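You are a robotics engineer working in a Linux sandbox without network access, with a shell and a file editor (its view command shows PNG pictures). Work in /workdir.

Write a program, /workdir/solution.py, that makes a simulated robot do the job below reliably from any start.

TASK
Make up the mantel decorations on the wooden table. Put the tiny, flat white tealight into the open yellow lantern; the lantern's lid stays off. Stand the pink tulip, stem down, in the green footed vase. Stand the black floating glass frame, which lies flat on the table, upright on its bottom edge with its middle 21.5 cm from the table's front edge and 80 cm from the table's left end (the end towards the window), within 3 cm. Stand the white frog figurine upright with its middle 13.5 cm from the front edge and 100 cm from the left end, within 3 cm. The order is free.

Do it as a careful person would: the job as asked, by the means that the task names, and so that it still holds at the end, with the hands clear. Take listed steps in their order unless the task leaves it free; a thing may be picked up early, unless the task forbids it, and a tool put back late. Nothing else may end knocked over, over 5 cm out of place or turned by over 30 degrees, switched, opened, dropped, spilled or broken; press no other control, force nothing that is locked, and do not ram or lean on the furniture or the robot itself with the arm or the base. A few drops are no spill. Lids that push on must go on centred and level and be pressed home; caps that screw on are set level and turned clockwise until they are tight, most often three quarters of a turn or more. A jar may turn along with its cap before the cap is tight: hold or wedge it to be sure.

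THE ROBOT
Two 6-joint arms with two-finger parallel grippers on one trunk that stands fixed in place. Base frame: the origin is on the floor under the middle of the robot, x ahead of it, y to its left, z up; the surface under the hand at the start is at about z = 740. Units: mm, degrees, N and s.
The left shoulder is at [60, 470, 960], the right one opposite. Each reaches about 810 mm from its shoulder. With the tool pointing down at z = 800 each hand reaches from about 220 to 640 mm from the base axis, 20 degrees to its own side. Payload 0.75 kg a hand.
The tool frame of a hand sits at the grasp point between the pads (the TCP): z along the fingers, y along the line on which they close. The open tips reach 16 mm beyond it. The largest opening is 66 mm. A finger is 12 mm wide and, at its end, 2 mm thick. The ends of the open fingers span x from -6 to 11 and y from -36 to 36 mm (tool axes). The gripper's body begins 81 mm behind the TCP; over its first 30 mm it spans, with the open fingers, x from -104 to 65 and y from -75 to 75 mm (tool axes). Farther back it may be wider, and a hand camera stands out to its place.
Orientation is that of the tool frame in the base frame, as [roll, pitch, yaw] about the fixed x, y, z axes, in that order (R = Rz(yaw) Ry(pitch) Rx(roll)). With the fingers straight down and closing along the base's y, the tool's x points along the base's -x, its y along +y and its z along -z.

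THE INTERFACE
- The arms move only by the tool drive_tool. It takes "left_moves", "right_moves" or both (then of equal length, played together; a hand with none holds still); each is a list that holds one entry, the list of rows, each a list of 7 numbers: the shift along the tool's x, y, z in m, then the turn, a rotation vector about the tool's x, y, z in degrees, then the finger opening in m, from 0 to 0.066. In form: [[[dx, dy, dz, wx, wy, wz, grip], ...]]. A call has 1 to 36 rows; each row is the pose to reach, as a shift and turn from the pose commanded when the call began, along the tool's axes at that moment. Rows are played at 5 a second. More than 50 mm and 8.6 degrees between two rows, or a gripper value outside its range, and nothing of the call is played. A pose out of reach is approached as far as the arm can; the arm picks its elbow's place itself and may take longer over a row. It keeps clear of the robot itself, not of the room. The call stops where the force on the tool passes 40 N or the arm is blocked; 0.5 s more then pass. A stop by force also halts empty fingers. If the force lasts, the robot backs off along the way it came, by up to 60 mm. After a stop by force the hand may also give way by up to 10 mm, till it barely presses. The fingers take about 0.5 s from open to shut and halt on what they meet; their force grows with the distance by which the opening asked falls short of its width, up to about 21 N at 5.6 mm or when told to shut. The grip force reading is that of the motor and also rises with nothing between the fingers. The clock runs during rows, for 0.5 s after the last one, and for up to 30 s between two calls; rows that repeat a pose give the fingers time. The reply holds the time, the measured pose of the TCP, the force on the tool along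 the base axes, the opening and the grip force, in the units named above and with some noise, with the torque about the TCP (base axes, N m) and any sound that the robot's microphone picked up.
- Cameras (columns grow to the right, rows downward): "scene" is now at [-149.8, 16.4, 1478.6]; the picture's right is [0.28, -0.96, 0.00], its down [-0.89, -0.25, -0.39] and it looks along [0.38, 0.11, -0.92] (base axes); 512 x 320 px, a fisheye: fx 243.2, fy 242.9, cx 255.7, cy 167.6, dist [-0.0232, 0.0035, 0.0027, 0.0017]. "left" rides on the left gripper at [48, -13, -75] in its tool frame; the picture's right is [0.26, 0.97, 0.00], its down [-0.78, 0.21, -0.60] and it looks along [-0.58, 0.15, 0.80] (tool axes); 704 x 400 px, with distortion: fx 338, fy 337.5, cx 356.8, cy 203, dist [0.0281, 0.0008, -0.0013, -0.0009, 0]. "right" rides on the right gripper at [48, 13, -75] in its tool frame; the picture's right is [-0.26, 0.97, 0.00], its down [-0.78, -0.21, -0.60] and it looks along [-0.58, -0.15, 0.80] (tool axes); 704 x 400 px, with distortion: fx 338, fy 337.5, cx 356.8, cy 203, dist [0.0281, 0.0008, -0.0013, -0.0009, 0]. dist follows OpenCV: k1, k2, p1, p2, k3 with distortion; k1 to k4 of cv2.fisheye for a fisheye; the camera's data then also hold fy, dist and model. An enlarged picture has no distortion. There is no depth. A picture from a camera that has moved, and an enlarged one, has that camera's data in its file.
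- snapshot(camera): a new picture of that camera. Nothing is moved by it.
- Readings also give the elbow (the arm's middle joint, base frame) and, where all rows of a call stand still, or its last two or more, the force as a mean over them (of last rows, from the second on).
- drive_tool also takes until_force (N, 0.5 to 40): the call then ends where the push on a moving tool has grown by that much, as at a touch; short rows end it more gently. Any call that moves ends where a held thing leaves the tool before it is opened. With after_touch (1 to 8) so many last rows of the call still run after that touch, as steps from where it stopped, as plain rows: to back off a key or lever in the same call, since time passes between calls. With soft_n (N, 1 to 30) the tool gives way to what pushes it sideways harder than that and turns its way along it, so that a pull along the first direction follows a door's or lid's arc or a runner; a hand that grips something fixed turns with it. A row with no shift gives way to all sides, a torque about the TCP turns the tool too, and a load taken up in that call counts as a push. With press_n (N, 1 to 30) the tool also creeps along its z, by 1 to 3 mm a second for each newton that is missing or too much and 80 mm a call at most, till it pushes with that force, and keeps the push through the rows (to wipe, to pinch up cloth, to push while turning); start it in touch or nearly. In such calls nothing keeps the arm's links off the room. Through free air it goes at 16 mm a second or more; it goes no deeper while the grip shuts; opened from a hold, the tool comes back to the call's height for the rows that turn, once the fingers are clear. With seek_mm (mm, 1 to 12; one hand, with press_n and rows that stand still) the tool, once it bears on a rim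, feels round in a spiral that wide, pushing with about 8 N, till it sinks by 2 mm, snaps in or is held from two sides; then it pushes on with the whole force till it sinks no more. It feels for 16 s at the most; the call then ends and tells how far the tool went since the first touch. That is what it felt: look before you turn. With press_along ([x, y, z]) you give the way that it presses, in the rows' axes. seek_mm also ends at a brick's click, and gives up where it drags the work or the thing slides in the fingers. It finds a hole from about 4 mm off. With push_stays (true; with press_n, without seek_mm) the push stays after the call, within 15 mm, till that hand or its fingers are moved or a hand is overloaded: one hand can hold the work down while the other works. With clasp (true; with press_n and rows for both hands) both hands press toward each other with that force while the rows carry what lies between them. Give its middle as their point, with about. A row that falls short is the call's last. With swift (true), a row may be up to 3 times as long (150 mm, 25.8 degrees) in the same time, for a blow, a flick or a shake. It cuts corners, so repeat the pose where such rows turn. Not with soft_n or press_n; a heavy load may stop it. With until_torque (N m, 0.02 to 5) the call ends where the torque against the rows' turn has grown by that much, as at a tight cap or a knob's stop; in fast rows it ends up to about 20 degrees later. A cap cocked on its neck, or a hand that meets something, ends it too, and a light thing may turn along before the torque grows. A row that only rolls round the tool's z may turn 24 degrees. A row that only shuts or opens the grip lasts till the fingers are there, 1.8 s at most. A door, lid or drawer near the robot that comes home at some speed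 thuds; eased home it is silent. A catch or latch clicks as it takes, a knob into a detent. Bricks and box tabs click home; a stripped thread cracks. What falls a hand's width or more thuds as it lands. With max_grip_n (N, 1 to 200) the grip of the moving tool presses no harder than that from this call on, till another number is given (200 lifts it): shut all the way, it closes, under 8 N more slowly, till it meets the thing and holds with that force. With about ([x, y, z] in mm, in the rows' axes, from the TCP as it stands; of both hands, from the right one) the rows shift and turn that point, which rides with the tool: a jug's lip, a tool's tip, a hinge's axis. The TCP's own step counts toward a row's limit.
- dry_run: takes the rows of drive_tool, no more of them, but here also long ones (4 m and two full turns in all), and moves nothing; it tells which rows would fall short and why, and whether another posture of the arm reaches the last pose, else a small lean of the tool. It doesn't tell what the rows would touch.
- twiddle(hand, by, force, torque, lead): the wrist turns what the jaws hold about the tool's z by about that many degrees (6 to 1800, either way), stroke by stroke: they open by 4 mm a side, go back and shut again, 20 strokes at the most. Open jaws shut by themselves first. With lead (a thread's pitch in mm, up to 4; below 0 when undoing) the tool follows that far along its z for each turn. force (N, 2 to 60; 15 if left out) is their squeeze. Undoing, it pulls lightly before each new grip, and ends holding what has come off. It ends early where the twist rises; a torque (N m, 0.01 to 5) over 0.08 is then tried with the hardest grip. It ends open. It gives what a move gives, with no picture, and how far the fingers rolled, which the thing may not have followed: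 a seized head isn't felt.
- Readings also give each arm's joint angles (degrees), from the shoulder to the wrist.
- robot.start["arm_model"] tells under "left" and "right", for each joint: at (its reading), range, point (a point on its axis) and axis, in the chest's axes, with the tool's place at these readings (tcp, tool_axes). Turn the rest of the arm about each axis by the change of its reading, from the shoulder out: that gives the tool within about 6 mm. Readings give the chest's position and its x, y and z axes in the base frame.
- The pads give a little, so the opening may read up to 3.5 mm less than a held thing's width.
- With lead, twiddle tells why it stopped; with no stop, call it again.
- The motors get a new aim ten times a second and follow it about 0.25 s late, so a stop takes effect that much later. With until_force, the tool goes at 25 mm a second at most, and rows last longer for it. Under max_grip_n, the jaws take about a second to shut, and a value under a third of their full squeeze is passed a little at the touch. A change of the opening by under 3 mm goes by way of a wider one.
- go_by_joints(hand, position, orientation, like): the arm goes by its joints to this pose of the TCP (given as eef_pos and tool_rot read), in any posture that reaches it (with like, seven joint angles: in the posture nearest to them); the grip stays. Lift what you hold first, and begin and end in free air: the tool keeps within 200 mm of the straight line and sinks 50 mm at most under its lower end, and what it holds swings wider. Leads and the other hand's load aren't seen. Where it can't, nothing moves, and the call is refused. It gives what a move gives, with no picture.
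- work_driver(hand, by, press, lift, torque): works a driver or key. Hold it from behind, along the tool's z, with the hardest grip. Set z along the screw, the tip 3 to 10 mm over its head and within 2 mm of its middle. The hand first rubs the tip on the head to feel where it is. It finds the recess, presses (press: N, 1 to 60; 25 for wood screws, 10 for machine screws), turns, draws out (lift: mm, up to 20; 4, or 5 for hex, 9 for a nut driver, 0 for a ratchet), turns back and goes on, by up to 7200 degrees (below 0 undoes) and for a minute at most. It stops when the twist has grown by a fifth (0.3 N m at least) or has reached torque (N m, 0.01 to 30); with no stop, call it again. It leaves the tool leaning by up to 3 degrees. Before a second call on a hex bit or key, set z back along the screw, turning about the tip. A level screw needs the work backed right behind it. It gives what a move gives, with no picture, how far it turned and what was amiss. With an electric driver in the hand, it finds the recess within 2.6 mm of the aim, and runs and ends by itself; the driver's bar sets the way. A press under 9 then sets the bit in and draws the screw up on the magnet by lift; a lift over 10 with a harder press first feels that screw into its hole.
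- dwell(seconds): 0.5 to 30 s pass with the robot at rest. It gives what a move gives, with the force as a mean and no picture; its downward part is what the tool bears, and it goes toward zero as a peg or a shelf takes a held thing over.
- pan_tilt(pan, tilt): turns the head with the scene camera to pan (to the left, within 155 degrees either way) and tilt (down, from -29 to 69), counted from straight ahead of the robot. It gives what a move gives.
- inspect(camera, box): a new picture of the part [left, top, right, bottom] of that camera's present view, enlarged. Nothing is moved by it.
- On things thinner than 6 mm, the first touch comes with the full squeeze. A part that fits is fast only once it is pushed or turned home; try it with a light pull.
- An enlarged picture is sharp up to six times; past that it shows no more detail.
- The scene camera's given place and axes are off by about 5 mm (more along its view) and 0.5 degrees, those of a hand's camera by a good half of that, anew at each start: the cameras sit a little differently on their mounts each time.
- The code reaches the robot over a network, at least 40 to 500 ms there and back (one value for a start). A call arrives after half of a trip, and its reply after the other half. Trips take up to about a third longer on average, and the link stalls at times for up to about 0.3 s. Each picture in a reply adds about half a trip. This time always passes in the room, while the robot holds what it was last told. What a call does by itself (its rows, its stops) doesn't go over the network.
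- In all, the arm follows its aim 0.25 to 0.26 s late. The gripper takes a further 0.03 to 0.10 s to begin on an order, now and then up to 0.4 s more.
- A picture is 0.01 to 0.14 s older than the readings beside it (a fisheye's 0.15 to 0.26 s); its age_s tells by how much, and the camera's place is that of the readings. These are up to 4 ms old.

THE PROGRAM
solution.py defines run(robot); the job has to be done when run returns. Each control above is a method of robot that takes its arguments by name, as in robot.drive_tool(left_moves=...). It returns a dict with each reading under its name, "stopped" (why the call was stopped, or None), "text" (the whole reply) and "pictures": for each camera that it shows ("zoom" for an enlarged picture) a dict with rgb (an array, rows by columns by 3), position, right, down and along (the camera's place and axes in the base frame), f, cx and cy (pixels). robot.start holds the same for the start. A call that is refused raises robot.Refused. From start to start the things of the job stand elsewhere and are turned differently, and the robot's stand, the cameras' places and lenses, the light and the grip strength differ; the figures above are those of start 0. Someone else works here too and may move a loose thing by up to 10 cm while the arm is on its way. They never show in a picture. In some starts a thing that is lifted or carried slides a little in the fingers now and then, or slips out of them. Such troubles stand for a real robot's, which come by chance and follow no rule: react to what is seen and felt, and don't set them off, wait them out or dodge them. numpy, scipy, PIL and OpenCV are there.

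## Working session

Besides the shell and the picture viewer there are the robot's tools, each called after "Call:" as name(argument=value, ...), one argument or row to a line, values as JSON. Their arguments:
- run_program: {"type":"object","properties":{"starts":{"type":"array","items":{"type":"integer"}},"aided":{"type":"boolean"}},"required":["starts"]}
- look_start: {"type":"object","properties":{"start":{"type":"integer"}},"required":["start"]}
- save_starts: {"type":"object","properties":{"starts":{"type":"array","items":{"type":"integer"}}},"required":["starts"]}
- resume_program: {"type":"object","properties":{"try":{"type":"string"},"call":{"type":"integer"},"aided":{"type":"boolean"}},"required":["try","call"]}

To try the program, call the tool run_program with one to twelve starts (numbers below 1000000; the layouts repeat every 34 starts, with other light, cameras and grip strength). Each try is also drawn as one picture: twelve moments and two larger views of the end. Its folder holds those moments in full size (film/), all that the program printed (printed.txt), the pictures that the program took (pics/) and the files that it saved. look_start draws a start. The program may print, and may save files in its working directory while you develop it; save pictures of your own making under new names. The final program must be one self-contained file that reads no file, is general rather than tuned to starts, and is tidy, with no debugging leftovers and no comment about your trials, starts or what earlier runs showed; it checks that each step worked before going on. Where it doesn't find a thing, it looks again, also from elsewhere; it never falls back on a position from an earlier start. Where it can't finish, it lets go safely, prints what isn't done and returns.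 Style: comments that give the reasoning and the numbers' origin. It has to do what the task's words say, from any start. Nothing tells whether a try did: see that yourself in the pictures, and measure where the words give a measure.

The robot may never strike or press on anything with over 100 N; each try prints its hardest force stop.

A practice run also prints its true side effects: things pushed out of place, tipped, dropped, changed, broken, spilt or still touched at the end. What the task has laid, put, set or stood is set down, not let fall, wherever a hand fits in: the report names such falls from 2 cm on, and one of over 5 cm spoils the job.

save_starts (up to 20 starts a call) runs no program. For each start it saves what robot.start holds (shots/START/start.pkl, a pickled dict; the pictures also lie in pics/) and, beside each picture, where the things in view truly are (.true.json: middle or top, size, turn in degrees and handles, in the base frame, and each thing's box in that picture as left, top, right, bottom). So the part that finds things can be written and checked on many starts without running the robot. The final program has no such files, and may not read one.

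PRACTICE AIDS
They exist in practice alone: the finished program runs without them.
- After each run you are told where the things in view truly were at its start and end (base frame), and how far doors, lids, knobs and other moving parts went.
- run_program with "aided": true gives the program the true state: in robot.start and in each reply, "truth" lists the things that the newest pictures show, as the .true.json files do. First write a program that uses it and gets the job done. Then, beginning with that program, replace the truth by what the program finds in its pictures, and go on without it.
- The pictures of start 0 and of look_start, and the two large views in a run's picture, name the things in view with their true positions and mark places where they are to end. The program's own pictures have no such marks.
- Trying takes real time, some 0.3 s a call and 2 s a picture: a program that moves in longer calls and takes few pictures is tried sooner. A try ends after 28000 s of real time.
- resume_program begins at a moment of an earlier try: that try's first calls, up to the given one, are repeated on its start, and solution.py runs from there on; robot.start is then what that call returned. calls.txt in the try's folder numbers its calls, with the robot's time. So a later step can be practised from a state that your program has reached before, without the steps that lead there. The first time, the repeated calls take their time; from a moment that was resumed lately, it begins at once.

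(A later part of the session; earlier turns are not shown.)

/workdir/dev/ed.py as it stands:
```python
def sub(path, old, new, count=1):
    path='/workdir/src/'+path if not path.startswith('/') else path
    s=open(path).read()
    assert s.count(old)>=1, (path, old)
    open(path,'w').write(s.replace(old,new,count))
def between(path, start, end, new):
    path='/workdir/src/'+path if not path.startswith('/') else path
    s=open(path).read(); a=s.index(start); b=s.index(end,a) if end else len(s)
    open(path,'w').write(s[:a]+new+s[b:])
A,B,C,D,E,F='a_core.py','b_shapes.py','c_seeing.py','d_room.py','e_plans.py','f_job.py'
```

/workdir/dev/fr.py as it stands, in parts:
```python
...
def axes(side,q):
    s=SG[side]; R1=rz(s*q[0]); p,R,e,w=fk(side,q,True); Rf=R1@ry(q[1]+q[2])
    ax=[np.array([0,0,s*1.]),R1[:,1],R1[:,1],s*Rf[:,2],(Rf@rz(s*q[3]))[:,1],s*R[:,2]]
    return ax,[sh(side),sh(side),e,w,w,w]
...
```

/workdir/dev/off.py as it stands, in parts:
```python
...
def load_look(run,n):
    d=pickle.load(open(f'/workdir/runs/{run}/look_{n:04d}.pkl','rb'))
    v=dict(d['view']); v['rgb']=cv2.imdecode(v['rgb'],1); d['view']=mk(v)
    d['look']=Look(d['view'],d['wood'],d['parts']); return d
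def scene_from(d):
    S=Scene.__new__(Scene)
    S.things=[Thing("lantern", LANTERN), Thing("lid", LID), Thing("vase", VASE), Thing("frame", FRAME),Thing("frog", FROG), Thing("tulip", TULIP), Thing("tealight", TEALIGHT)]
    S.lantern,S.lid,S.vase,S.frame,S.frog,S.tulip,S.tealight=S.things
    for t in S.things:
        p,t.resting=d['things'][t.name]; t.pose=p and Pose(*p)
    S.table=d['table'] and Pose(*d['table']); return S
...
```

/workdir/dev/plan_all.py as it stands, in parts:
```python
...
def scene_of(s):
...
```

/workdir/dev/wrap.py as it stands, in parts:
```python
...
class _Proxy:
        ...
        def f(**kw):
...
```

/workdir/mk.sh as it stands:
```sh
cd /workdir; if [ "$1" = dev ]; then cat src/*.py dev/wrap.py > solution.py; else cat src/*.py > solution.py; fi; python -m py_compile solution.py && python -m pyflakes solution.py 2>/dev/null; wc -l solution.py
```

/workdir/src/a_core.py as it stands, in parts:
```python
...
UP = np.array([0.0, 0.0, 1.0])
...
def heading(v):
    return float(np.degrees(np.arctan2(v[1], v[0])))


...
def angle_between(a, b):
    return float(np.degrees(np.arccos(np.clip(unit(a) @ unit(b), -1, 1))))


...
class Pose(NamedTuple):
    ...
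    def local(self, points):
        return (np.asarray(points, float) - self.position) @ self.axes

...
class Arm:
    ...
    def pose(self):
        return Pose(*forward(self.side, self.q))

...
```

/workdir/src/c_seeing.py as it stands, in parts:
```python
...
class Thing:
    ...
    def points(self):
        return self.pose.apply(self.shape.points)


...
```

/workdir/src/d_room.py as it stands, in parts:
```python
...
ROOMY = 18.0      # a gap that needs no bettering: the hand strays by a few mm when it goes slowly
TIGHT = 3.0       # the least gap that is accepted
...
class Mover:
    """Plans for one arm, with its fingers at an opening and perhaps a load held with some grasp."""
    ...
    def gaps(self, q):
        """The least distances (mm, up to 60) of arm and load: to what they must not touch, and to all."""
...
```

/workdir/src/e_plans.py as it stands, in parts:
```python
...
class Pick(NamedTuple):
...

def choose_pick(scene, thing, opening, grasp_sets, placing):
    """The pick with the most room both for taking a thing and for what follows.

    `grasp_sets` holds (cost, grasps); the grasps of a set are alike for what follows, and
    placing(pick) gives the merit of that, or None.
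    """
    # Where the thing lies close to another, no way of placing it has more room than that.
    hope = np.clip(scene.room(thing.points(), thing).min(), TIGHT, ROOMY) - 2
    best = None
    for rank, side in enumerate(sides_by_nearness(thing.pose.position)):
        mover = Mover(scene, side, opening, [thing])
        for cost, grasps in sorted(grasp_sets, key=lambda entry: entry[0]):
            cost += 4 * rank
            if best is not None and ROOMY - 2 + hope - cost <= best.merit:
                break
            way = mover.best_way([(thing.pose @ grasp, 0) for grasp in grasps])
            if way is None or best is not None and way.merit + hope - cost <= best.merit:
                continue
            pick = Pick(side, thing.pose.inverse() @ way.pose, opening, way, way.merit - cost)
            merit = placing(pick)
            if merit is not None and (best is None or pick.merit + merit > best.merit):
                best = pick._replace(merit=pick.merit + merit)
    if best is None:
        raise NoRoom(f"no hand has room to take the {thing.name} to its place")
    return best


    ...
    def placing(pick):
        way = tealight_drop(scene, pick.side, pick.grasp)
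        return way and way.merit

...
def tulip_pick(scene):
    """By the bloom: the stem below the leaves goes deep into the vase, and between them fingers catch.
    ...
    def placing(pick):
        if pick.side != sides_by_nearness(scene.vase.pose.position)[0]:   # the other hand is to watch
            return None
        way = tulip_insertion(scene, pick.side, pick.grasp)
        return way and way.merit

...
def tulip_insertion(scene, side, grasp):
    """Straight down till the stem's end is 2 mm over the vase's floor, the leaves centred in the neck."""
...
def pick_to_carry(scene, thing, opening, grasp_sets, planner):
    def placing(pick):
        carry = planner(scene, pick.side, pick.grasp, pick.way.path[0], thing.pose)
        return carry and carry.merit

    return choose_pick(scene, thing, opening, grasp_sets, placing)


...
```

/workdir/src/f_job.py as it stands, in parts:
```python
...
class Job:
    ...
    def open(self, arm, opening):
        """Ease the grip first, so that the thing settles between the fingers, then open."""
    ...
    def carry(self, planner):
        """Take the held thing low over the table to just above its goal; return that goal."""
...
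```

```bash
cd /workdir && cat dev/mc.py; grep -c . /tmp/mcfrog.txt; grep -i "trouble\|none" /tmp/mcfrog.txt
```

```text
__name__='x'; exec(open('/workdir/dev/plan_all.py').read())
def free(S,th):
    P=S.table.local(th.points())*[1,-1,1]
    return P[:,0].min()>5 and P[:,1].min()>5 and min(to_box(P,*np.array([a,b,(-100,h)],float).T).min() for a,b,h in KEEP_OUT)>0 and all(min(o.shape.distance(o.pose.local(th.points())).min(),th.shape.distance(th.pose.local(o.points())).min())>5 for o in S.known() if o is not th)
def whole(S,out):
    def routes(p,th,w):
        Mover(S,p.side,p.opening).route(PARK,p.way.path[-1])
        c=Mover(S,p.side,40,(),th,p.grasp); o=c.best_out(p.way.path[0]); c.route(o.path[-1],w.path[-1]); return min(o.gap,w.gap,p.way.gap)
    out.append('teal'); p=tealight_pick(S); w=tealight_drop(S,p.side,p.grasp); out.append('%.0f'%routes(p,S.tealight,w)); S.tealight.pose=S.lantern.pose
    out.append('tulip')
    if cramped(S,tulip_pick):
        with suppress(NoRoom):
            p=stem_pick(S); w=laying(S,S.tulip,p.side,p.grasp,26,tulip_berths(S,S.tulip.pose)); out.append('stem%.0f'%routes(p,S.tulip,w)); S.tulip.pose=w.pose@p.grasp.inverse()
    p=tulip_pick(S); w=tulip_insertion(S,p.side,p.grasp); out.append('%.0f'%routes(p,S.tulip,w)); S.tulip.pose=w.pose@p.grasp.inverse()
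    for name,th,pk,cy in (('frame',S.frame,frame_pick,frame_carry),('frog',S.frog,frog_pick,low_carry(frog_spots(S)[::2]))):
        out.append(name); p=pk(S); Mover(S,p.side,p.opening).route(PARK,p.way.path[-1]); c=cy(S,p.side,p.grasp,p.way.path[0],th.pose); th.pose=c.goal; out.append('%.0f/%.0f t%.0f'%(p.way.gap,c.merit,angle_between(p.way.pose.axes[:,2],-UP)))
def case(seed,which=None):
    rng=np.random.default_rng(seed); s=int(rng.integers(34)); S=scene_of(s)
    th=getattr(S,which or ['lantern','vase','tulip','tealight','frame','frog'][seed%6]); p0=th.pose
    for _ in range(200):
        th.pose=p0.turned(rot_z(rng.uniform(-20,20))).shifted(rot_z(rng.uniform(0,360))@[rng.uniform(40,100),0,0])
        if free(S,th): break
    else: th.pose=p0
    return S,[f'{seed} L{s} {th.name} {(th.pose.position-p0.position)[:2].round()}']
if len(sys.argv)>2:
  for seed in (range(int(sys.argv[1]),int(sys.argv[2])) if sys.argv[1]!='-' else map(int,sys.argv[2:])):
    S,out=case(seed,os.environ.get('WHICH')); t=time.time()
    try: whole(S,out)
    except Trouble as e: out.append('TROUBLE '+str(e)[:30])
    print(*out,'(%.0fs)'%(time.time()-t),flush=True)
60
```

```bash
cd /workdir && cat dev/plan_all.py | head -30; cat > /tmp/t.py <<'E'
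__name__='x'; exec(open('/workdir/dev/plan_all.py').read())
for s in range(34):
    S=scene_of(s); S.tealight.pose=S.lantern.pose
    try:
        p=tulip_pick(S); w=tulip_insertion(S,p.side,p.grasp); print(s,'gap %.1f merit %.0f tilt %.0f ins %.0f'%(p.way.gap,p.merit,angle_between(p.way.pose.axes[:,2],-UP),w.gap),end=' | ')
    except Trouble as e: print(s,e,end=' | ')
E
python /tmp/t.py
```

```text
exec(open('/workdir/dev/off.py').read())
import json,time
class FakeEyes:
    class whole: position=np.array([-133,0,1492.])
def scene_of(s):
    th={}
    for c in ['scene','left','right']:
        for t in json.load(open(f'/workdir/shots/{s}/pics/000_{c}.true.json'))['things']: th.setdefault(t['name'],t)
    t=th['framing table']; t=np.array(t.get('top',t.get('centre')),float)
    S=Scene.__new__(Scene); S.eyes=FakeEyes
    S.things=[Thing("lantern", LANTERN), Thing("lid", LID), Thing("vase", VASE), Thing("frame", FRAME),Thing("frog", FROG), Thing("tulip", TULIP), Thing("tealight", TEALIGHT)]
    S.lantern,lid,S.vase,S.frame,S.frog,S.tulip,S.tealight=S.things
    S.table=Pose(t+[-320,900,0])
    P=lambda n:Pose(at_height(th[n]['centre'],740))
    S.lantern.pose=P('ceramic lantern');S.vase.pose=P('footed vase');S.tealight.pose=P('tealight');S.frog.pose=P('frog figurine')
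    lid.pose=Pose(t+[-175,755,0]); S.frame.pose=Pose(t+[-171,-30,0])@FRAME.FLAT
    S.tulip.pose=Pose(t+[-159+105,411,0])@TULIP.rests[0]
    return S
def desc(w): 
    z=w.pose.axes[:,2]
    return f"gap {w.gap:.0f} m {w.merit:.0f} tilt {angle_between(z,-UP):.0f} hd {heading(z):.0f} xh {heading(w.pose.axes[:,0]):.0f} z {w.pose.position[2]:.0f} n{len(w.path)} q {np.round(w.path[0]).astype(int).tolist()}"
def plan(s):
    S=scene_of(s); print('START',s)
    for name,th,pk in (('teal',S.tealight,tealight_pick),('tulip',S.tulip,tulip_pick),('frame',S.frame,frame_pick),('frog',S.frog,frog_pick)):
        t=time.time()
        if os.environ.get('ONLY') and name not in os.environ['ONLY']:
            if name=='teal': th.pose=S.lantern.pose
            continue
        try:
            try: p=pk(S)
0 gap 4.9 merit 20 tilt 10 ins 18 | 1 gap 4.9 merit 13 tilt 10 ins 18 | 2 no hand has room to take the tulip to its place | 3 no hand has room to take the tulip to its place | 4 no hand has room to take the tulip to its place | 5 gap 4.9 merit 19 tilt 10 ins 18 | 6 gap 4.9 merit 20 tilt 10 ins 18 | 7 gap 4.9 merit 20 tilt 10 ins 18 | 8 gap 8.7 merit 17 tilt 25 ins 18 | 9 gap 4.9 merit 20 tilt 10 ins 18 | 10 no hand has room to take the tulip to its place | 11 gap 4.9 merit 18 tilt 10 ins 18 | 12 gap 4.9 merit 19 tilt 10 ins 18 | 13 gap 3.5 merit 18 tilt 10 ins 18 | 14 gap 4.6 merit 15 tilt 21 ins 18 | 15 gap 4.9 merit 20 tilt 10 ins 18 | 16 gap 4.1 merit 19 tilt 10 ins 18 | 17 gap 4.9 merit 20 tilt 10 ins 18 | 18 gap 12.0 merit 20 tilt 21 ins 18 | 19 gap 4.9 merit 19 tilt 10 ins 18 | 20 gap 4.9 merit 19 tilt 10 ins 18 | 21 gap 8.6 merit 20 tilt 18 ins 18 | 22 gap 4.9 merit 19 tilt 10 ins 18 | 23 gap 3.3 merit 18 tilt 10 ins 18 | 24 gap 4.9 merit 19 tilt 10 ins 18 | 25 gap 4.9 merit 19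 tilt 10 ins 18 | 26 gap 3.7 merit 15 tilt 21 ins 18 | 27 gap 4.9 merit 20 tilt 10 ins 18 | 28 gap 4.9 merit 19 tilt 10 ins 18 | 29 gap 4.9 merit 19 tilt 10 ins 18 | 30 no hand has room to take the tulip to its place | 31 gap 4.9 merit 19 tilt 10 ins 18 | 32 no hand has room to take the tulip to its place | 33 gap 4.9 merit 18 tilt 10 ins 18 | 
```

```bash
cd /workdir && grep -h "come_in tulip" runs/02[02]_*/log.txt | cut -c1-110; grep -n -A14 "def put_tulip" src_v1/f_job.py
```

```text
  264 #114    come_in tulip gap 18 tilt 0 n11 q[29, 26, 120, 0, 34, 29] miss [-0.5  1.3  0.3] F [-4.9  3.3  5.
  320 #142    come_in tulip gap 18 tilt 0 n6 q[52, 42, 86, 0, 52, -42] miss [ 0.6 -0.7  2. ] F [-9.5 12.4  5. 
  244 #121    come_in tulip gap 18 tilt 0 n12 q[42, 24, 124, 0, 32, 42] miss [ 0.1  1.6 -0.8] F [-2.5  3.4  5.
  300 #147    come_in tulip gap 18 tilt 18 n11 q[45, 20, 132, -36, 32, -3] miss [ 0.6  0.1 -0. ] F [-4.7  3.  
  248 #114    come_in tulip gap 18 tilt 0 n13 q[25, 32, 108, 0, 40, 26] miss [ 1.7 -1.1 -0.2] F [-6.7  2.4  5.
  302 #143    come_in tulip gap 18 tilt 0 n10 q[49, 43, 83, 0, 53, -40] miss [-0.9  0.9 -1.8] F [ 2.7 -3.3  6.
  317 #117    come_in tulip gap 17 tilt 20 n9 q[25, 30, 115, -27, 20, -130] miss [-0.5 -1.2  2.3] F [-3.9  1.3
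  224 #108    come_in tulip gap 18 tilt 21 n9 q[28, 46, 80, -25, 42, 45] miss [3.1 2.4 1. ] F [-15.8   7.2   5
  272 #118    come_in tulip gap 13 tilt 20 n13 q[25, 45, 82, -15, 35, 37] miss [ 4.8  1.3 -0.3] F [-14.6   6.6
  290 #121    come_in tulip gap 10 tilt 25 n13 q[20, 43, 87, 14, 26, 12] miss [-1.4 -3.1  1.4] F [-14.6   6.3 
  294 #119    come_in tulip gap 18 tilt 0 n11 q[42, 42, 88, 0, 51, 43] miss [-0.6  2.4  0.1] F [-2.2 -0.7  7.8
  362 #147    come_in tulip gap 18 tilt 0 n10 q[43, 41, 88, 0, 51, -42] miss [ 0.4  0.9 -0.9] F [ 1.  -0.9  5.
  261 #116    come_in tulip gap 18 tilt 0 n11 q[29, 26, 120, 0, 34, 29] miss [-1.3  2.6 -1.1] F [-8.9  4.2  7.
  327 #146    come_in tulip gap 18 tilt 0 n6 q[50, 44, 82, 0, 54, -43] miss [-0.1  0.4  0.2] F [ 0.8 -1.4  4.9
  260 #116    come_in tulip gap 18 tilt 20 n9 q[20, 41, 91, -14, 30, 32] miss [4.  0.4 0.7] F [-15.7   6.3   4
  236 #116    come_in tulip gap 14 tilt 25 n5 q[9, 32, 110, 35, 19, 161] miss [-2.  -2.4  0.2] F [-10.8   2.8 
  293 #121    come_in tulip gap 9 tilt 20 n13 q[15, 33, 107, -16, 21, -149] miss [0.4 0.3 2. ] F [-10.5   2.6 
  239 #120    come_in tulip gap 13 tilt 21 n13 q[25, 37, 99, -5, 22, -149] miss [-0.5 -1.6  1.5] F [-12.5   4.
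  280 #116    come_in tulip gap 12 tilt 25 n8 q[21, 35, 103, -163, -18, 10] miss [-0.9 -2.5  1.3] F [-11.2   5
  288 #115    come_in tulip gap 17 tilt 20 n12 q[26, 44, 84, -15, 35, 38] miss [-1.3 -0.7 -2. ] F [-15.2   7.5
  254 #121    come_in tulip gap 18 tilt 0 n10 q[41, 23, 125, 0, 31, 42] miss [0.6 0.4 0.2] F [-5.9  3.5  5.4] 
  320 #152    come_in tulip gap 18 tilt 10 n14 q[58, 53, 65, -5, 72, -25] miss [-1.8 -2.1 -0.7] F [ 0.7 -2.   
292:    def put_tulip(self):
293-        """Where the hand has no room at the bloom, the tulip is first laid aside by its stem."""
294-        scene = self.scene
295-        self.find(scene.tulip, scene.vase)
296-        if cramped(scene, tulip_pick):
297-            with suppress(NoRoom):
298-                hold = self.take(scene.tulip, stem_pick, (0, 8), scene.vase)
299-                self.lay(tulip_berths(scene, hold.source), -4)   # the tips stay off the table as they open
300-        self.take(scene.tulip, tulip_pick, (10, 36), scene.vase)
301-        over_rim = int((VASE.height - VASE_FLOOR) / STEP) + 2
302-        watcher = self.watch_vase()
303-        self.bring(scene.vase, tulip_insertion, over_rim, lambda: self.look_at_tulip(watcher), [scene.vase])
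304-        self.release(WIDE, 70, resting=False)
305-
306-    def tulip_done(self):
```

```bash
cd /workdir && cat > /tmp/t.py <<'E'
__name__='x'; exec(open('/workdir/dev/plan_all.py').read())
for r in sorted(glob.glob('/workdir/runs/022_*')):
    L=open(r+'/log.txt').read().split('\n'); l=[x for x in L if 'come_in tulip' in x][0]; n=int(l.split('#')[1].split()[0])
    n=max(k for k in [int(f[-8:-4]) for f in glob.glob(r+'/look_*.pkl')] if k<n)
    S=scene_from(load_look(r.split('/')[-1],n)); S.eyes=FakeEyes
    try:
        p=tulip_pick(S); w=tulip_insertion(S,p.side,p.grasp); o='gap %.1f merit %.0f tilt %.0f ins %.0f'%(p.way.gap,p.merit,angle_between(p.way.pose.axes[:,2],-UP),w.gap)
        m=Mover(S,p.side,p.opening,[S.tulip]); o+=str([round(m.gaps(q)[0]) for q in p.way.path])
    except Trouble as e: o=str(e)
    print(r[-3:],l[12:50],'|',o,S.table.local(S.lid.pose.position)[:2],S.table.local(S.tulip.pose.position)[:2],heading(S.tulip.pose.axes[:,0]))
S=scene_of(0); print(S.table.local(S.things[1].pose.position)[:2],S.table.local(S.tulip.pose.position)[:2])
E
python /tmp/t.py; diff <(sed -n '/def gaps/,/def out_from/p' src/d_room.py) <(sed -n '/def gaps/,/def out_from/p' src_v1/d_room.py)
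```

```text
104   come_in tulip gap 18 tilt 0 n11 q[29 | gap 3.9 merit 10 tilt 25 ins 18[4, 4, 4, 4, 4, 4, 4, 4, 18, 19, 24, 31, 40, 48] [ 150.8 -145. ] [ 272.2 -483. ] -0.13291378377749796
111   come_in tulip gap 18 tilt 20 n9 q[20 | gap 11.7 merit 25 tilt 20 ins 18[12, 17, 17, 17, 17, 17, 22, 34, 41, 48] [ 152.4 -146.1] [ 273.4 -486.3] 1.031391836308571
113   come_in tulip gap 14 tilt 25 n5 q[9, | gap 4.8 merit 18 tilt 10 ins 18[5, 10, 13, 13, 13, 13, 13, 15, 17, 26, 31, 38, 47] [ 148.1 -141.2] [ 269.  -485.5] 0.3426257118734608
114   come_in tulip gap 9 tilt 20 n13 q[15 | gap 4.9 merit 19 tilt 10 ins 18[5, 10, 12, 12, 12, 12, 12, 12, 13, 23, 38, 45, 52] [ 148.6 -145. ] [ 268.5 -485.5] 1.7210638750657288
115   come_in tulip gap 13 tilt 21 n13 q[2 | gap 3.4 merit 18 tilt 10 ins 18[3, 6, 6, 6, 6, 6, 6, 6, 8, 21, 32, 38, 46] [ 150.4 -146.4] [ 270.5 -488.3] 0.2079452577253506
116   come_in tulip gap 12 tilt 25 n8 q[21 | gap 3.2 merit 11 tilt 10 ins 18[3, 3, 3, 3, 3, 3, 3, 5, 7, 21, 26, 34, 42, 51] [ 148.5 -144.5] [ 270.7 -488.5] 1.0696679007785488
117   come_in tulip gap 17 tilt 20 n12 q[2 | gap 12.4 merit 24 tilt 20 ins 18[12, 18, 18, 18, 18, 18, 22, 34, 39, 43, 50] [ 149.  -146.2] [ 272.8 -486.8] 0.553786445906819
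118   come_in tulip gap 18 tilt 0 n10 q[41 | gap 3.1 merit 15 tilt 10 ins 18[5, 3, 3, 3, 3, 3, 3, 5, 8, 20, 21, 30, 38, 48] [ 148.5 -146. ] [ 271.4 -486.9] 0.2754350243848352
[ 145. -145.] [ 266. -489.]
7,8c7
<         heights = points[:, 2] - radii - TABLE_Z
<         hard, soft = [60.0, heights[:10 + len(GRIPPER_SKIN)].min()], [heights.min()]
---
>         hard, soft = [60.0], [(points[:, 2] - radii).min() - TABLE_Z]
17c16,17
<         for low, high in KEEP_OUT_CORNERS:
---
>         for depth, from_left, height in KEEP_OUT:
>             low, high = np.array([depth, from_left, (-100, height)], float).T
```

```bash
cd /workdir && diff src/b_shapes.py src_v1/b_shapes.py | cut -c1-130; diff <(sed -n '/^def choose_pick/,/^def laying/p' src/e_plans.py) <(sed -n '/^def choose_pick/,/^def laying/p' src_v1/e_plans.py) | cut -c1-140
```

```text
45c45
<         self.middle, self.reach = self.points.mean(0), lengths(self.points).max()
---
>         self.reach = lengths(self.points).max()
137,138c137,138
< # The origin is on the table under the middle of the frog, which looks along -x. It sits so far
< # back that a tilt of 6 degrees tips it over. Lying, it rolls on its round body by up to 30 degrees.
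---
> # The origin is on the table under the middle of the frog, which looks along -x. It tips over
> # easily; its other rests, on its back and on its face, are the two wide faces of its hull.
140,142c140
< FROG_LEG = [(-19, 47, 12), (-28, -16, 7)]   # the knee and the ankle of the folded leg
< FROG_BELLY = np.array([1.0, 12.0, 32.0])
< FROG = Limbs([("white", 1, [(*FROG_BELLY, 28), (6, 16, 53, 20), (4, 16, 83, 18), (-4, 5, 86, 10)]),
---
> FROG = Limbs([("white", 1, [(1, 12, 32, 28), (6, 16, 53, 20), (4, 16, 83, 18), (-4, 5, 86, 10)]),
148,149c146
<              [Pose(np.zeros(3))] + [Pose(UP * 29, rot_y(tilt) @ rot_z(roll)) @ Pose(-FROG_BELLY)
<                                     for tilt, roll in ((92, 0), (97, -28), (-105, 0))], 45)
---
>              [Pose(np.zeros(3)), Pose(UP * 28, rot_y(90) @ rot_z(5)), Pose(UP * 36, rot_y(-105))], 45)
171,173c168
<             ((362, 900), (1055, 1120), 235),    # wooden frame, which stands at a slant
<             ((350, 900), (1120, 1180), 235),
<             ((338, 900), (1180, 1245), 235),
---
>             ((340, 900), (1050, 1250), 235),    # wooden frame
179,180d173
< CLEAR_TOP = skin(box((0, 330), (-1750, 0), (0, 0)), 60)   # the front of the table, from its front left corner
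< KEEP_OUT_CORNERS = [np.array([depth, from_left, (-100, height)], float).T for depth, from_left, height in KEEP_OUT]
8c8,9
<     hope = np.clip(scene.room(thing.points(), thing).min(), TIGHT, ROOMY) - 2
---
>     hope = min([ROOMY] + [other.shape.distance(other.pose.local(thing.points())).min()
>                           for other in scene.known() if other is not thing]) - 2
46,50d46
< def hiding(scene, tool):
<     """The cost, up to 5 mm of gap, of a hand that reaches in from the head's side and so hides its load."""
<     return 20 * max(0, unit(tool.axes[:2, 2]) @ unit((tool.position - scene.eyes.whole.position)[:2]) - 0.75)
< 
< 
101a98
>     sight = unit((floor - scene.eyes.whole.position) * [1, 1, 0])
108c105,106
<             options.append((pose, max(0, ROOMY - back[1]) + hiding(scene, pose)))
---
>             hiding = max(0, pose.axes[:, 2] @ sight - 0.75)   # the hand between the head and the stem
>             options.append((pose, max(0, ROOMY - back[1]) + 20 * hiding))
```

```bash
cd /workdir && python - <<'E'
exec(open('dev/ed.py').read())
between(E,"def choose_pick(","    best = None\n    for rank",'''def choose_pick(scene, thing, opening, grasp_sets, placing, hope=ROOMY - 2):
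    """The pick with the most room both for taking a thing and for what follows.

    `grasp_sets` holds (cost, grasps); the grasps of a set are alike for what follows.
    placing(pick) gives the merit of that, which is `hope` at best, or None.
    """
''')
sub(E,"""        return carry and carry.merit

    return choose_pick(scene, thing, opening, grasp_sets, placing)""","""        return carry and carry.merit

    room = np.clip(scene.room(thing.points(), thing).min(), TIGHT, ROOMY)   # no low way has more than its start
    return choose_pick(scene, thing, opening, grasp_sets, placing, room - 2)""")
E
python /tmp/t.py | cut -c1-110; sh mk.sh dev; (timeout 560 python dev/mc.py 0 17 > /tmp/mc1.txt 2>&1 &) ; timeout 560 python dev/mc.py 17 34 > /tmp/mc.txt 2>&1; sleep 20; cat /tmp/mc1.txt /tmp/mc.txt | cut -d' ' -f1-3,6- | cut -c1-90
```

```text
104   come_in tulip gap 18 tilt 0 n11 q[29 | gap 3.9 merit 10 tilt 25 ins 18[4, 4, 4, 4, 4, 4, 4, 4, 18, 19, 2
111   come_in tulip gap 18 tilt 20 n9 q[20 | gap 16.6 merit 26 tilt 20 ins 18[17, 24, 24, 24, 24, 24, 28, 38, 
113   come_in tulip gap 14 tilt 25 n5 q[9, | gap 15.1 merit 18 tilt 25 ins 18[15, 19, 20, 21, 23, 26] [ 148.1 
114   come_in tulip gap 9 tilt 20 n13 q[15 | gap 10.9 merit 23 tilt 20 ins 18[11, 11, 11, 11, 11, 11, 11, 11, 
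115   come_in tulip gap 13 tilt 21 n13 q[2 | gap 12.6 merit 22 tilt 21 ins 18[13, 15, 15, 15, 15, 15, 15, 15, 
116   come_in tulip gap 12 tilt 25 n8 q[21 | gap 13.3 merit 19 tilt 25 ins 18[13, 17, 20, 23, 26, 30, 34, 38, 
117   come_in tulip gap 17 tilt 20 n12 q[2 | gap 17.0 merit 26 tilt 20 ins 18[17, 25, 25, 25, 25, 25, 28, 30, 
118   come_in tulip gap 18 tilt 0 n10 q[41 | gap 3.1 merit 15 tilt 10 ins 18[5, 3, 3, 3, 3, 3, 3, 5, 8, 20, 21
[ 145. -145.] [ 266. -489.]
2269 solution.py
0 L28 lantern teal 18 tulip 10 frame 18/16 t0 frog 18/13 t0 (7s)
1 L16 vase teal 18 tulip 13 frame 18/11 t0 frog 18/14 t0 (10s)
2 L28 tulip -42.] teal 18 tulip stem12 18 frame 18/16 t0 frog 18/13 t0 (10s)
3 L27 tealight -71.] teal 4 tulip 13 frame 18/14 t20 frog 18/13 t0 (7s)
4 L24 frame teal 18 tulip 13 frame 18/16 t10 frog 18/12 t0 (10s)
5 L22 frog -5.] teal 18 tulip 13 frame 18/16 t0 frog 18/13 t0 (14s)
6 L15 lantern 46.] teal 18 tulip 13 frame 18/15 t10 frog 18/13 t0 (7s)
7 L32 vase 9. -53.] teal 11 tulip TROUBLE no hand has room to take the t (6s)
8 L24 tulip 79.] teal 18 tulip 18 frame 18/16 t0 frog 18/14 t0 (12s)
9 L14 tealight -46.] teal 8 tulip 13 frame 18/16 t0 frog 18/13 t0 (7s)
10 L26 frame teal 18 tulip stem7 18 frame 18/11 t10 frog 18/15 t0 (14s)
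11 L4 frog teal 15 tulip stem7 18 frame 18/14 t20 frog 18/13 t0 (13s)
12 L20 lantern teal 14 tulip 13 frame 18/16 t0 frog 18/13 t0 (14s)
13 L30 vase -52.] teal 15 tulip stem7 18 frame 18/16 t0 frog 18/13 t0 (13s)
14 L5 tulip -75.] teal 15 tulip 18 frame 18/16 t10 frog 18/14 t0 (7s)
15 L31 tealight 26.] teal 15 tulip 13 frame 18/14 t0 frog 18/14 t0 (10s)
16 L18 frame teal 18 tulip 13 frame 18/16 t10 frog 18/14 t0 (9s)
17 L25 frog -37.] teal 18 tulip 13 frame 18/16 t0 frog 18/13 t0 (7s)
18 L30 lantern teal 15 tulip 13 frame 18/15 t10 frog 18/13 t0 (8s)
19 L20 vase teal 14 tulip 13 frame 18/16 t10 frog 18/13 t0 (8s)
20 L30 tulip teal 15 tulip stem12 18 frame 18/16 t0 frog 18/13 t0 (17s)
21 L10 tealight teal 18 tulip stem7 18 frame 18/16 t0 frog 18/14 t0 (12s)
22 L26 frame teal 18 tulip stem7 18 frame 18/14 t20 frog 18/15 t0 (11s)
23 L1 frog teal 15 tulip 13 frame 18/16 t0 frog 18/13 t0 (13s)
24 L13 lantern teal 18 tulip 13 frame 18/15 t10 frog 18/13 t0 (7s)
25 L17 vase teal 18 tulip 13 frame 18/16 t0 frog 18/13 t0 (6s)
26 L29 tulip -49.] teal 15 tulip stem16 18 frame 18/15 t10 frog 18/13 t0 (12s)
27 L0 tealight teal 15 tulip 13 frame 18/11 t0 frog 18/14 t0 (9s)
28 L22 frame -14.] teal 18 tulip 13 frame 18/16 t10 frog 18/12 t0 (16s)
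29 L31 frog 8.] teal 15 tulip 13 frame 18/3 t0 frog 18/14 t0 (12s)
30 L3 lantern teal 15 tulip stem7 18 frame 18/16 t0 frog 18/13 t0 (11s)
31 L18 vase teal TROUBLE no hand has room to take the t (1s)
32 L29 tulip -52.] teal 15 tulip stem18 18 frame 18/15 t10 frog 18/13 t0 (14s)
33 L29 tealight -30.] teal 12 tulip 13 frame 18/15 t10 frog 18/13 t0 (8s)
```

Call:
run_program(
  starts=[119,120,122,123,124,125,126,127],
  aided=true,
)

```text
start 119: the program ran to its end; ended at 528 s after 250 calls; force stops 0; side effects: none; picture: runs/035_start119/film.png
truly, at the start (base frame, mm): tealight middle [343.0, 443.0, 748.0], turned -21.0 degrees; ceramic lantern middle [373.0, 164.0, 848.0], turned -5.0 degrees; silk tulip middle [416.0, 259.0, 751.0], turned -90.0 degrees; footed vase middle [468.0, 439.0, 828.0], turned -33.0 degrees; floating frame middle [404.0, -180.0, 755.0], turned 90.0 degrees; framing table top [575.0, -150.0, 740.0], turned -90.0 degrees; frog figurine middle [370.0, -446.0, 790.0], turned -90.0 degrees; glazed poppy photo middle [403.0, -180.0, 756.0], turned 90.0 degrees; floating frame pane middle [403.0, -180.0, 754.0], turned 90.0 degrees
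truly, at the end (base frame, mm): tealight middle [371.0, 167.0, 753.0], turned -110.0 degrees; ceramic lantern middle [373.0, 164.0, 848.0], turned -5.0 degrees; silk tulip middle [473.0, 421.0, 891.0], turned -175.0 degrees; footed vase middle [468.0, 439.0, 828.0], turned -33.0 degrees; floating frame middle [468.0, -51.0, 854.0], turned 90.0 degrees; frog figurine middle [390.0, -254.0, 790.0], turned -74.0 degrees
truly, parts that move: green candle key slides from 0 (shut) to 2 (open) mm: -0 at the start, -0 to -0 on the way, -0 at the end; minute hand turns from 0 (shut) to 360 (open) degrees: 0 at the start, 0 to 0 on the way, 0 at the end; second hand turns from 0 (shut) to 360 (open) degrees: -0 at the start, -0 to -0 on the way, -0 at the end; hour hand turns from 0 (shut) to 360 (open) degrees: -0 at the start, -0 to -0 on the way, -0 at the end; cream candle key slides from 0 (shut) to 2 (open) mm: -0 at the start, -0 to -0 on the way, -0 at the end; left framing table drawer slides from 0 (shut) to 685 (open) mm: 0 at the start, 0 to 0 on the way, 0 at the end; winding key turns from 0 (shut) to 360 (open) degrees: 0 at the start, 0 to 0 on the way, 0 at the end; right framing table drawer slides from 0 (shut) to 685 (open) mm: 0 at the start, 0 to 0 on the way, 0 at the end
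Putting the frog at its place: the frog has tipped over.
All four decorations are in place.

start 120: the program ran to its end; ended at 513 s after 244 calls; force stops 0; side effects: none; picture: runs/035_start120/film.png
truly, at the start (base frame, mm): tealight middle [285.0, 383.0, 748.0], turned -68.0 degrees; ceramic lantern middle [429.0, 178.0, 848.0], turned -90.0 degrees; silk tulip middle [366.0, 309.0, 751.0], turned -90.0 degrees; footed vase middle [356.0, 497.0, 828.0], turned -141.0 degrees; floating frame middle [354.0, -130.0, 755.0], turned 90.0 degrees; framing table top [525.0, -100.0, 740.0], turned -90.0 degrees; frog figurine middle [262.0, -445.0, 790.0], turned -90.0 degrees; glazed poppy photo middle [353.0, -130.0, 756.0], turned 90.0 degrees; floating frame pane middle [353.0, -130.0, 754.0], turned 90.0 degrees; top rail middle [457.0, -130.0, 755.0], turned 90.0 degrees
truly, at the end (base frame, mm): tealight middle [428.0, 181.0, 753.0], turned -126.0 degrees; ceramic lantern middle [429.0, 178.0, 848.0], turned -90.0 degrees; silk tulip middle [346.0, 510.0, 892.0], turned -132.0 degrees; footed vase middle [356.0, 497.0, 828.0], turned -141.0 degrees; floating frame middle [414.0, -5.0, 854.0], turned 89.0 degrees; frog figurine middle [336.0, -205.0, 790.0], turned -87.0 degrees
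truly, parts that move: green candle key slides from 0 (shut) to 2 (open) mm: -0 at the start, -0 to -0 on the way, -0 at the end; cream candle key slides from 0 (shut) to 2 (open) mm: -0 at the start, -0 to -0 on the way, -0 at the end; small frame easel leg turns from 0 (shut) to 32 (open) degrees: -0 at the start, -0 to -0 on the way, -0 at the end; second hand turns from 0 (shut) to 360 (open) degrees: -0 at the start, -0 to -0 on the way, -0 at the end; minute hand turns from 0 (shut) to 360 (open) degrees: 0 at the start, 0 to 0 on the way, 0 at the end; winding key turns from 0 (shut) to 360 (open) degrees: 0 at the start, 0 to 0 on the way, 0 at the end; right framing table drawer slides from 0 (shut) to 685 (open) mm: 0 at the start, 0 to 0 on the way, 0 at the end
All four decorations are in place.

start 122: the program ran to its end; ended at 746 s after 443 calls; force stops 0; side effects: none; picture: runs/035_start122/film.png
truly, at the start (base frame, mm): tealight middle [263.0, 467.0, 748.0], turned 125.0 degrees; ceramic lantern middle [317.0, 171.0, 848.0], turned 104.0 degrees; silk tulip middle [366.0, 309.0, 751.0], turned -90.0 degrees; footed vase middle [394.0, 467.0, 828.0], turned 137.0 degrees; floating frame middle [354.0, -130.0, 755.0], turned 90.0 degrees; framing table top [525.0, -100.0, 740.0], turned -90.0 degrees; frog figurine middle [306.0, -419.0, 790.0], turned -90.0 degrees; top rail middle [580.0, -350.0, 957.0], turned 78.0 degrees; glazed beach photo middle [580.0, -350.0, 853.0], turned 78.0 degrees; flameless candle middle [530.0, 320.0, 791.0], turned -90.0 degrees
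truly, at the end (base frame, mm): tealight middle [263.0, 467.0, 748.0], turned 125.0 degrees; ceramic lantern middle [317.0, 171.0, 848.0], turned 104.0 degrees; silk tulip middle [388.0, 482.0, 892.0], turned -145.0 degrees; footed vase middle [394.0, 467.0, 828.0], turned 137.0 degrees; floating frame middle [418.0, -3.0, 854.0], turned 90.0 degrees; frog figurine middle [337.0, -196.0, 790.0], turned -90.0 degrees
truly, parts that move: green candle key slides from 0 (shut) to 2 (open) mm: -0 at the start, -0 to -0 on the way, -0 at the end; cream candle key slides from 0 (shut) to 2 (open) mm: -0 at the start, -0 to -0 on the way, -0 at the end; minute hand turns from 0 (shut) to 360 (open) degrees: 0 at the start, 0 to 0 on the way, 0 at the end; second hand turns from 0 (shut) to 360 (open) degrees: -0 at the start, -0 to -0 on the way, -0 at the end; hour hand turns from 0 (shut) to 360 (open) degrees: -0 at the start, -0 to -0 on the way, -0 at the end; right framing table drawer slides from 0 (shut) to 685 (open) mm: 0 at the start, 0 to 0 on the way, 0 at the end; winding key turns from 0 (shut) to 360 (open) degrees: 0 at the start, 0 to 0 on the way, 0 at the end
Putting the tealight into the lantern: the left arm fell short of its aim.
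Putting the tealight into the lantern: the left arm fell short of its aim.
Putting the tealight into the lantern: the left arm fell short of its aim.
Putting the tealight into the lantern: the left arm fell short of its aim.
Putting the tealight into the lantern: the left arm fell short of its aim.
Putting the tealight into the lantern: the left arm fell short of its aim.
Putting the tealight into the lantern: the left arm fell short of its aim.
Putting the tealight into the lantern: the left arm fell short of its aim.
Putting the tealight into the lantern: the left arm fell short of its aim.
Not done: putting the tealight into the lantern.

start 123: the program ran to its end; ended at 477 s after 230 calls; force stops 0; side effects: none; picture: runs/035_start123/film.png
truly, at the start (base frame, mm): tealight middle [386.0, 323.0, 748.0], turned 172.0 degrees; ceramic lantern middle [443.0, 137.0, 848.0], turned 172.0 degrees; silk tulip middle [466.0, 259.0, 751.0], turned -90.0 degrees; footed vase middle [518.0, 370.0, 828.0], turned -105.0 degrees; floating frame middle [454.0, -180.0, 755.0], turned 90.0 degrees; framing table top [625.0, -150.0, 740.0], turned -90.0 degrees; frog figurine middle [395.0, -436.0, 790.0], turned -90.0 degrees; glazed poppy photo middle [453.0, -180.0, 756.0], turned 90.0 degrees; floating frame pane middle [453.0, -180.0, 754.0], turned 90.0 degrees
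truly, at the end (base frame, mm): tealight middle [444.0, 139.0, 753.0], turned 158.0 degrees; ceramic lantern middle [443.0, 137.0, 848.0], turned 172.0 degrees; silk tulip middle [502.0, 387.0, 898.0], turned -111.0 degrees; footed vase middle [518.0, 370.0, 828.0], turned -105.0 degrees; floating frame middle [518.0, -51.0, 854.0], turned 89.0 degrees; frog figurine middle [438.0, -249.0, 790.0], turned -90.0 degrees
truly, parts that move: minute hand turns from 0 (shut) to 360 (open) degrees: 0 at the start, 0 to 0 on the way, 0 at the end; hour hand turns from 0 (shut) to 360 (open) degrees: -0 at the start, -0 to -0 on the way, -0 at the end; green candle key slides from 0 (shut) to 2 (open) mm: -0 at the start, -0 to -0 on the way, -0 at the end; cream candle key slides from 0 (shut) to 2 (open) mm: -0 at the start, -0 to -0 on the way, -0 at the end; left framing table drawer slides from 0 (shut) to 685 (open) mm: 0 at the start, 0 to 0 on the way, 0 at the end; second hand turns from 0 (shut) to 360 (open) degrees: -0 at the start, -0 to -0 on the way, -0 at the end; right framing table drawer slides from 0 (shut) to 685 (open) mm: 0 at the start, 0 to 0 on the way, 0 at the end
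All four decorations are in place.

start 124: the program ran to its end; ended at 479 s after 219 calls; force stops 0; side effects: none; picture: runs/035_start124/film.png
truly, at the start (base frame, mm): tealight middle [340.0, 350.0, 748.0], turned -90.0 degrees; ceramic lantern middle [409.0, 186.0, 848.0], turned -38.0 degrees; silk tulip middle [416.0, 309.0, 751.0], turned -90.0 degrees; footed vase middle [380.0, 479.0, 828.0], turned -45.0 degrees; floating frame middle [404.0, -130.0, 755.0], turned 90.0 degrees; framing table top [575.0, -100.0, 740.0], turned -90.0 degrees; frog figurine middle [402.0, -329.0, 790.0], turned -90.0 degrees; top rail middle [630.0, -350.0, 957.0], turned 78.0 degrees
truly, at the end (base frame, mm): tealight middle [412.0, 187.0, 753.0], turned -30.0 degrees; ceramic lantern middle [409.0, 186.0, 848.0], turned -38.0 degrees; silk tulip middle [382.0, 460.0, 891.0], turned 172.0 degrees; footed vase middle [380.0, 479.0, 828.0], turned -45.0 degrees; floating frame middle [468.0, -3.0, 854.0], turned 90.0 degrees; frog figurine middle [387.0, -204.0, 790.0], turned -88.0 degrees
truly, parts that move: green candle key slides from 0 (shut) to 2 (open) mm: -0 at the start, -0 to -0 on the way, -0 at the end; minute hand turns from 0 (shut) to 360 (open) degrees: 0 at the start, 0 to 0 on the way, 0 at the end; cream candle key slides from 0 (shut) to 2 (open) mm: -0 at the start, -0 to -0 on the way, -0 at the end; left framing table drawer slides from 0 (shut) to 685 (open) mm: 0 at the start, 0 to 0 on the way, 0 at the end; second hand turns from 0 (shut) to 360 (open) degrees: -0 at the start, -0 to -0 on the way, -0 at the end; hour hand turns from 0 (shut) to 360 (open) degrees: -0 at the start, -0 to -0 on the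 way, -0 at the end; right framing table drawer slides from 0 (shut) to 685 (open) mm: 0 at the start, 0 to 0 on the way, 0 at the end
All four decorations are in place.

start 125: the program ran to its end; ended at 455 s after 224 calls; force stops 0; side effects: none; picture: runs/035_start125/film.png
truly, at the start (base frame, mm): tealight middle [398.0, 246.0, 748.0], turned -89.0 degrees; ceramic lantern middle [511.0, 180.0, 848.0], turned 3.0 degrees; silk tulip middle [466.0, 309.0, 751.0], turned -90.0 degrees; footed vase middle [430.0, 468.0, 828.0], turned 1.0 degrees; floating frame middle [454.0, -130.0, 755.0], turned 90.0 degrees; framing table top [625.0, -100.0, 740.0], turned -90.0 degrees; frog figurine middle [424.0, -391.0, 790.0], turned -90.0 degrees; glazed poppy photo middle [453.0, -130.0, 756.0], turned 90.0 degrees; floating frame pane middle [453.0, -130.0, 754.0], turned 90.0 degrees
truly, at the end (base frame, mm): tealight middle [516.0, 180.0, 753.0], turned 46.0 degrees; ceramic lantern middle [511.0, 180.0, 848.0], turned 3.0 degrees; silk tulip middle [441.0, 453.0, 891.0], turned -159.0 degrees; footed vase middle [430.0, 468.0, 828.0], turned 1.0 degrees; floating frame middle [523.0, 1.0, 854.0], turned 90.0 degrees; framing table top [625.0, -100.0, 740.0], turned -90.0 degrees; frog figurine middle [437.0, -203.0, 790.0], turned -90.0 degrees
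truly, parts that move: green candle key slides from 0 (shut) to 2 (open) mm: -0 at the start, -0 to -0 on the way, -0 at the end; minute hand turns from 0 (shut) to 360 (open) degrees: 0 at the start, 0 to 0 on the way, 0 at the end; cream candle key slides from 0 (shut) to 2 (open) mm: -0 at the start, -0 to -0 on the way, -0 at the end; left framing table drawer slides from 0 (shut) to 685 (open) mm: 0 at the start, 0 to 0 on the way, 0 at the end; second hand turns from 0 (shut) to 360 (open) degrees: -0 at the start, -0 to -0 on the way, -0 at the end; hour hand turns from 0 (shut) to 360 (open) degrees: -0 at the start, -0 to -0 on the way, -0 at the end; small spray bottle trigger turns from 0 (shut) to 20 (open) degrees: -0 at the start, -0 to -0 on the way, -0 at the end; right framing table drawer slides from 0 (shut) to 685 (open) mm: 0 at the start, 0 to 0 on the way, 0 at the end
All four decorations are in place.

start 126: the program ran to its end; ended at 479 s after 251 calls; force stops 0; side effects: none; picture: runs/035_start126/film.png
truly, at the start (base frame, mm): tealight middle [279.0, 490.0, 748.0], turned -73.0 degrees; ceramic lantern middle [314.0, 237.0, 848.0], turned -126.0 degrees; silk tulip middle [366.0, 359.0, 751.0], turned -90.0 degrees; footed vase middle [426.0, 543.0, 828.0], turned 3.0 degrees; floating frame middle [354.0, -80.0, 755.0], turned 90.0 degrees; framing table top [525.0, -50.0, 740.0], turned -90.0 degrees; frog figurine middle [387.0, -319.0, 790.0], turned -90.0 degrees; top rail middle [580.0, -300.0, 957.0], turned 78.0 degrees; glazed beach photo middle [580.0, -300.0, 853.0], turned 78.0 degrees
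truly, at the end (base frame, mm): tealight middle [316.0, 239.0, 753.0], turned -88.0 degrees; ceramic lantern middle [314.0, 237.0, 848.0], turned -126.0 degrees; silk tulip middle [417.0, 556.0, 893.0], turned -128.0 degrees; footed vase middle [426.0, 543.0, 828.0], turned 3.0 degrees; floating frame middle [409.0, 48.0, 854.0], turned 89.0 degrees; framing table top [525.0, -50.0, 740.0], turned -90.0 degrees; frog figurine middle [334.0, -156.0, 790.0], turned -90.0 degrees
truly, parts that move: green candle key slides from 0 (shut) to 2 (open) mm: -0 at the start, -0 to -0 on the way, -0 at the end; cream candle key slides from 0 (shut) to 2 (open) mm: -0 at the start, -0 to -0 on the way, -0 at the end; minute hand turns from 0 (shut) to 360 (open) degrees: 0 at the start, 0 to 0 on the way, 0 at the end; second hand turns from 0 (shut) to 360 (open) degrees: -0 at the start, -0 to -0 on the way, -0 at the end; hour hand turns from 0 (shut) to 360 (open) degrees: -0 at the start, -0 to -0 on the way, -0 at the end; winding key turns from 0 (shut) to 360 (open) degrees: 0 at the start, 0 to 0 on the way, 0 at the end
Putting the frame upright at its place: the right arm was stopped: stopped in row 20 (right hand): the held thing left the tool; the commanded pose is now the measured one.
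All four decorations are in place.

start 127: the program ran to its end; ended at 466 s after 218 calls; force stops 0; side effects: none; picture: runs/035_start127/film.png
truly, at the start (base frame, mm): tealight middle [298.0, 336.0, 748.0], turned -110.0 degrees; ceramic lantern middle [345.0, 150.0, 848.0], turned -68.0 degrees; silk tulip middle [416.0, 259.0, 751.0], turned -90.0 degrees; footed vase middle [368.0, 446.0, 828.0], turned -75.0 degrees; floating frame middle [404.0, -180.0, 755.0], turned 90.0 degrees; framing table top [575.0, -150.0, 740.0], turned -90.0 degrees; frog figurine middle [289.0, -343.0, 790.0], turned -90.0 degrees; glazed poppy photo middle [403.0, -180.0, 756.0], turned 90.0 degrees; floating frame pane middle [403.0, -180.0, 754.0], turned 90.0 degrees
truly, at the end (base frame, mm): tealight middle [344.0, 151.0, 753.0], turned -80.0 degrees; ceramic lantern middle [345.0, 150.0, 848.0], turned -68.0 degrees; silk tulip middle [362.0, 461.0, 892.0], turned -142.0 degrees; footed vase middle [368.0, 446.0, 828.0], turned -75.0 degrees; floating frame middle [468.0, -54.0, 854.0], turned 90.0 degrees; frog figurine middle [387.0, -254.0, 790.0], turned -90.0 degrees
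truly, parts that move: green candle key slides from 0 (shut) to 2 (open) mm: -0 at the start, -0 to -0 on the way, -0 at the end; cream candle key slides from 0 (shut) to 2 (open) mm: -0 at the start, -0 to -0 on the way, -0 at the end; minute hand turns from 0 (shut) to 360 (open) degrees: 0 at the start, 0 to 0 on the way, 0 at the end; second hand turns from 0 (shut) to 360 (open) degrees: -0 at the start, -0 to -0 on the way, -0 at the end; hour hand turns from 0 (shut) to 360 (open) degrees: -0 at the start, -0 to -0 on the way, -0 at the end; left framing table drawer slides from 0 (shut) to 685 (open) mm: 0 at the start, 0 to 0 on the way, 0 at the end; winding key turns from 0 (shut) to 360 (open) degrees: 0 at the start, 0 to 0 on the way, 0 at the end; right framing table drawer slides from 0 (shut) to 685 (open) mm: 0 at the start, 0 to 0 on the way, 0 at the end
All four decorations are in place.
```

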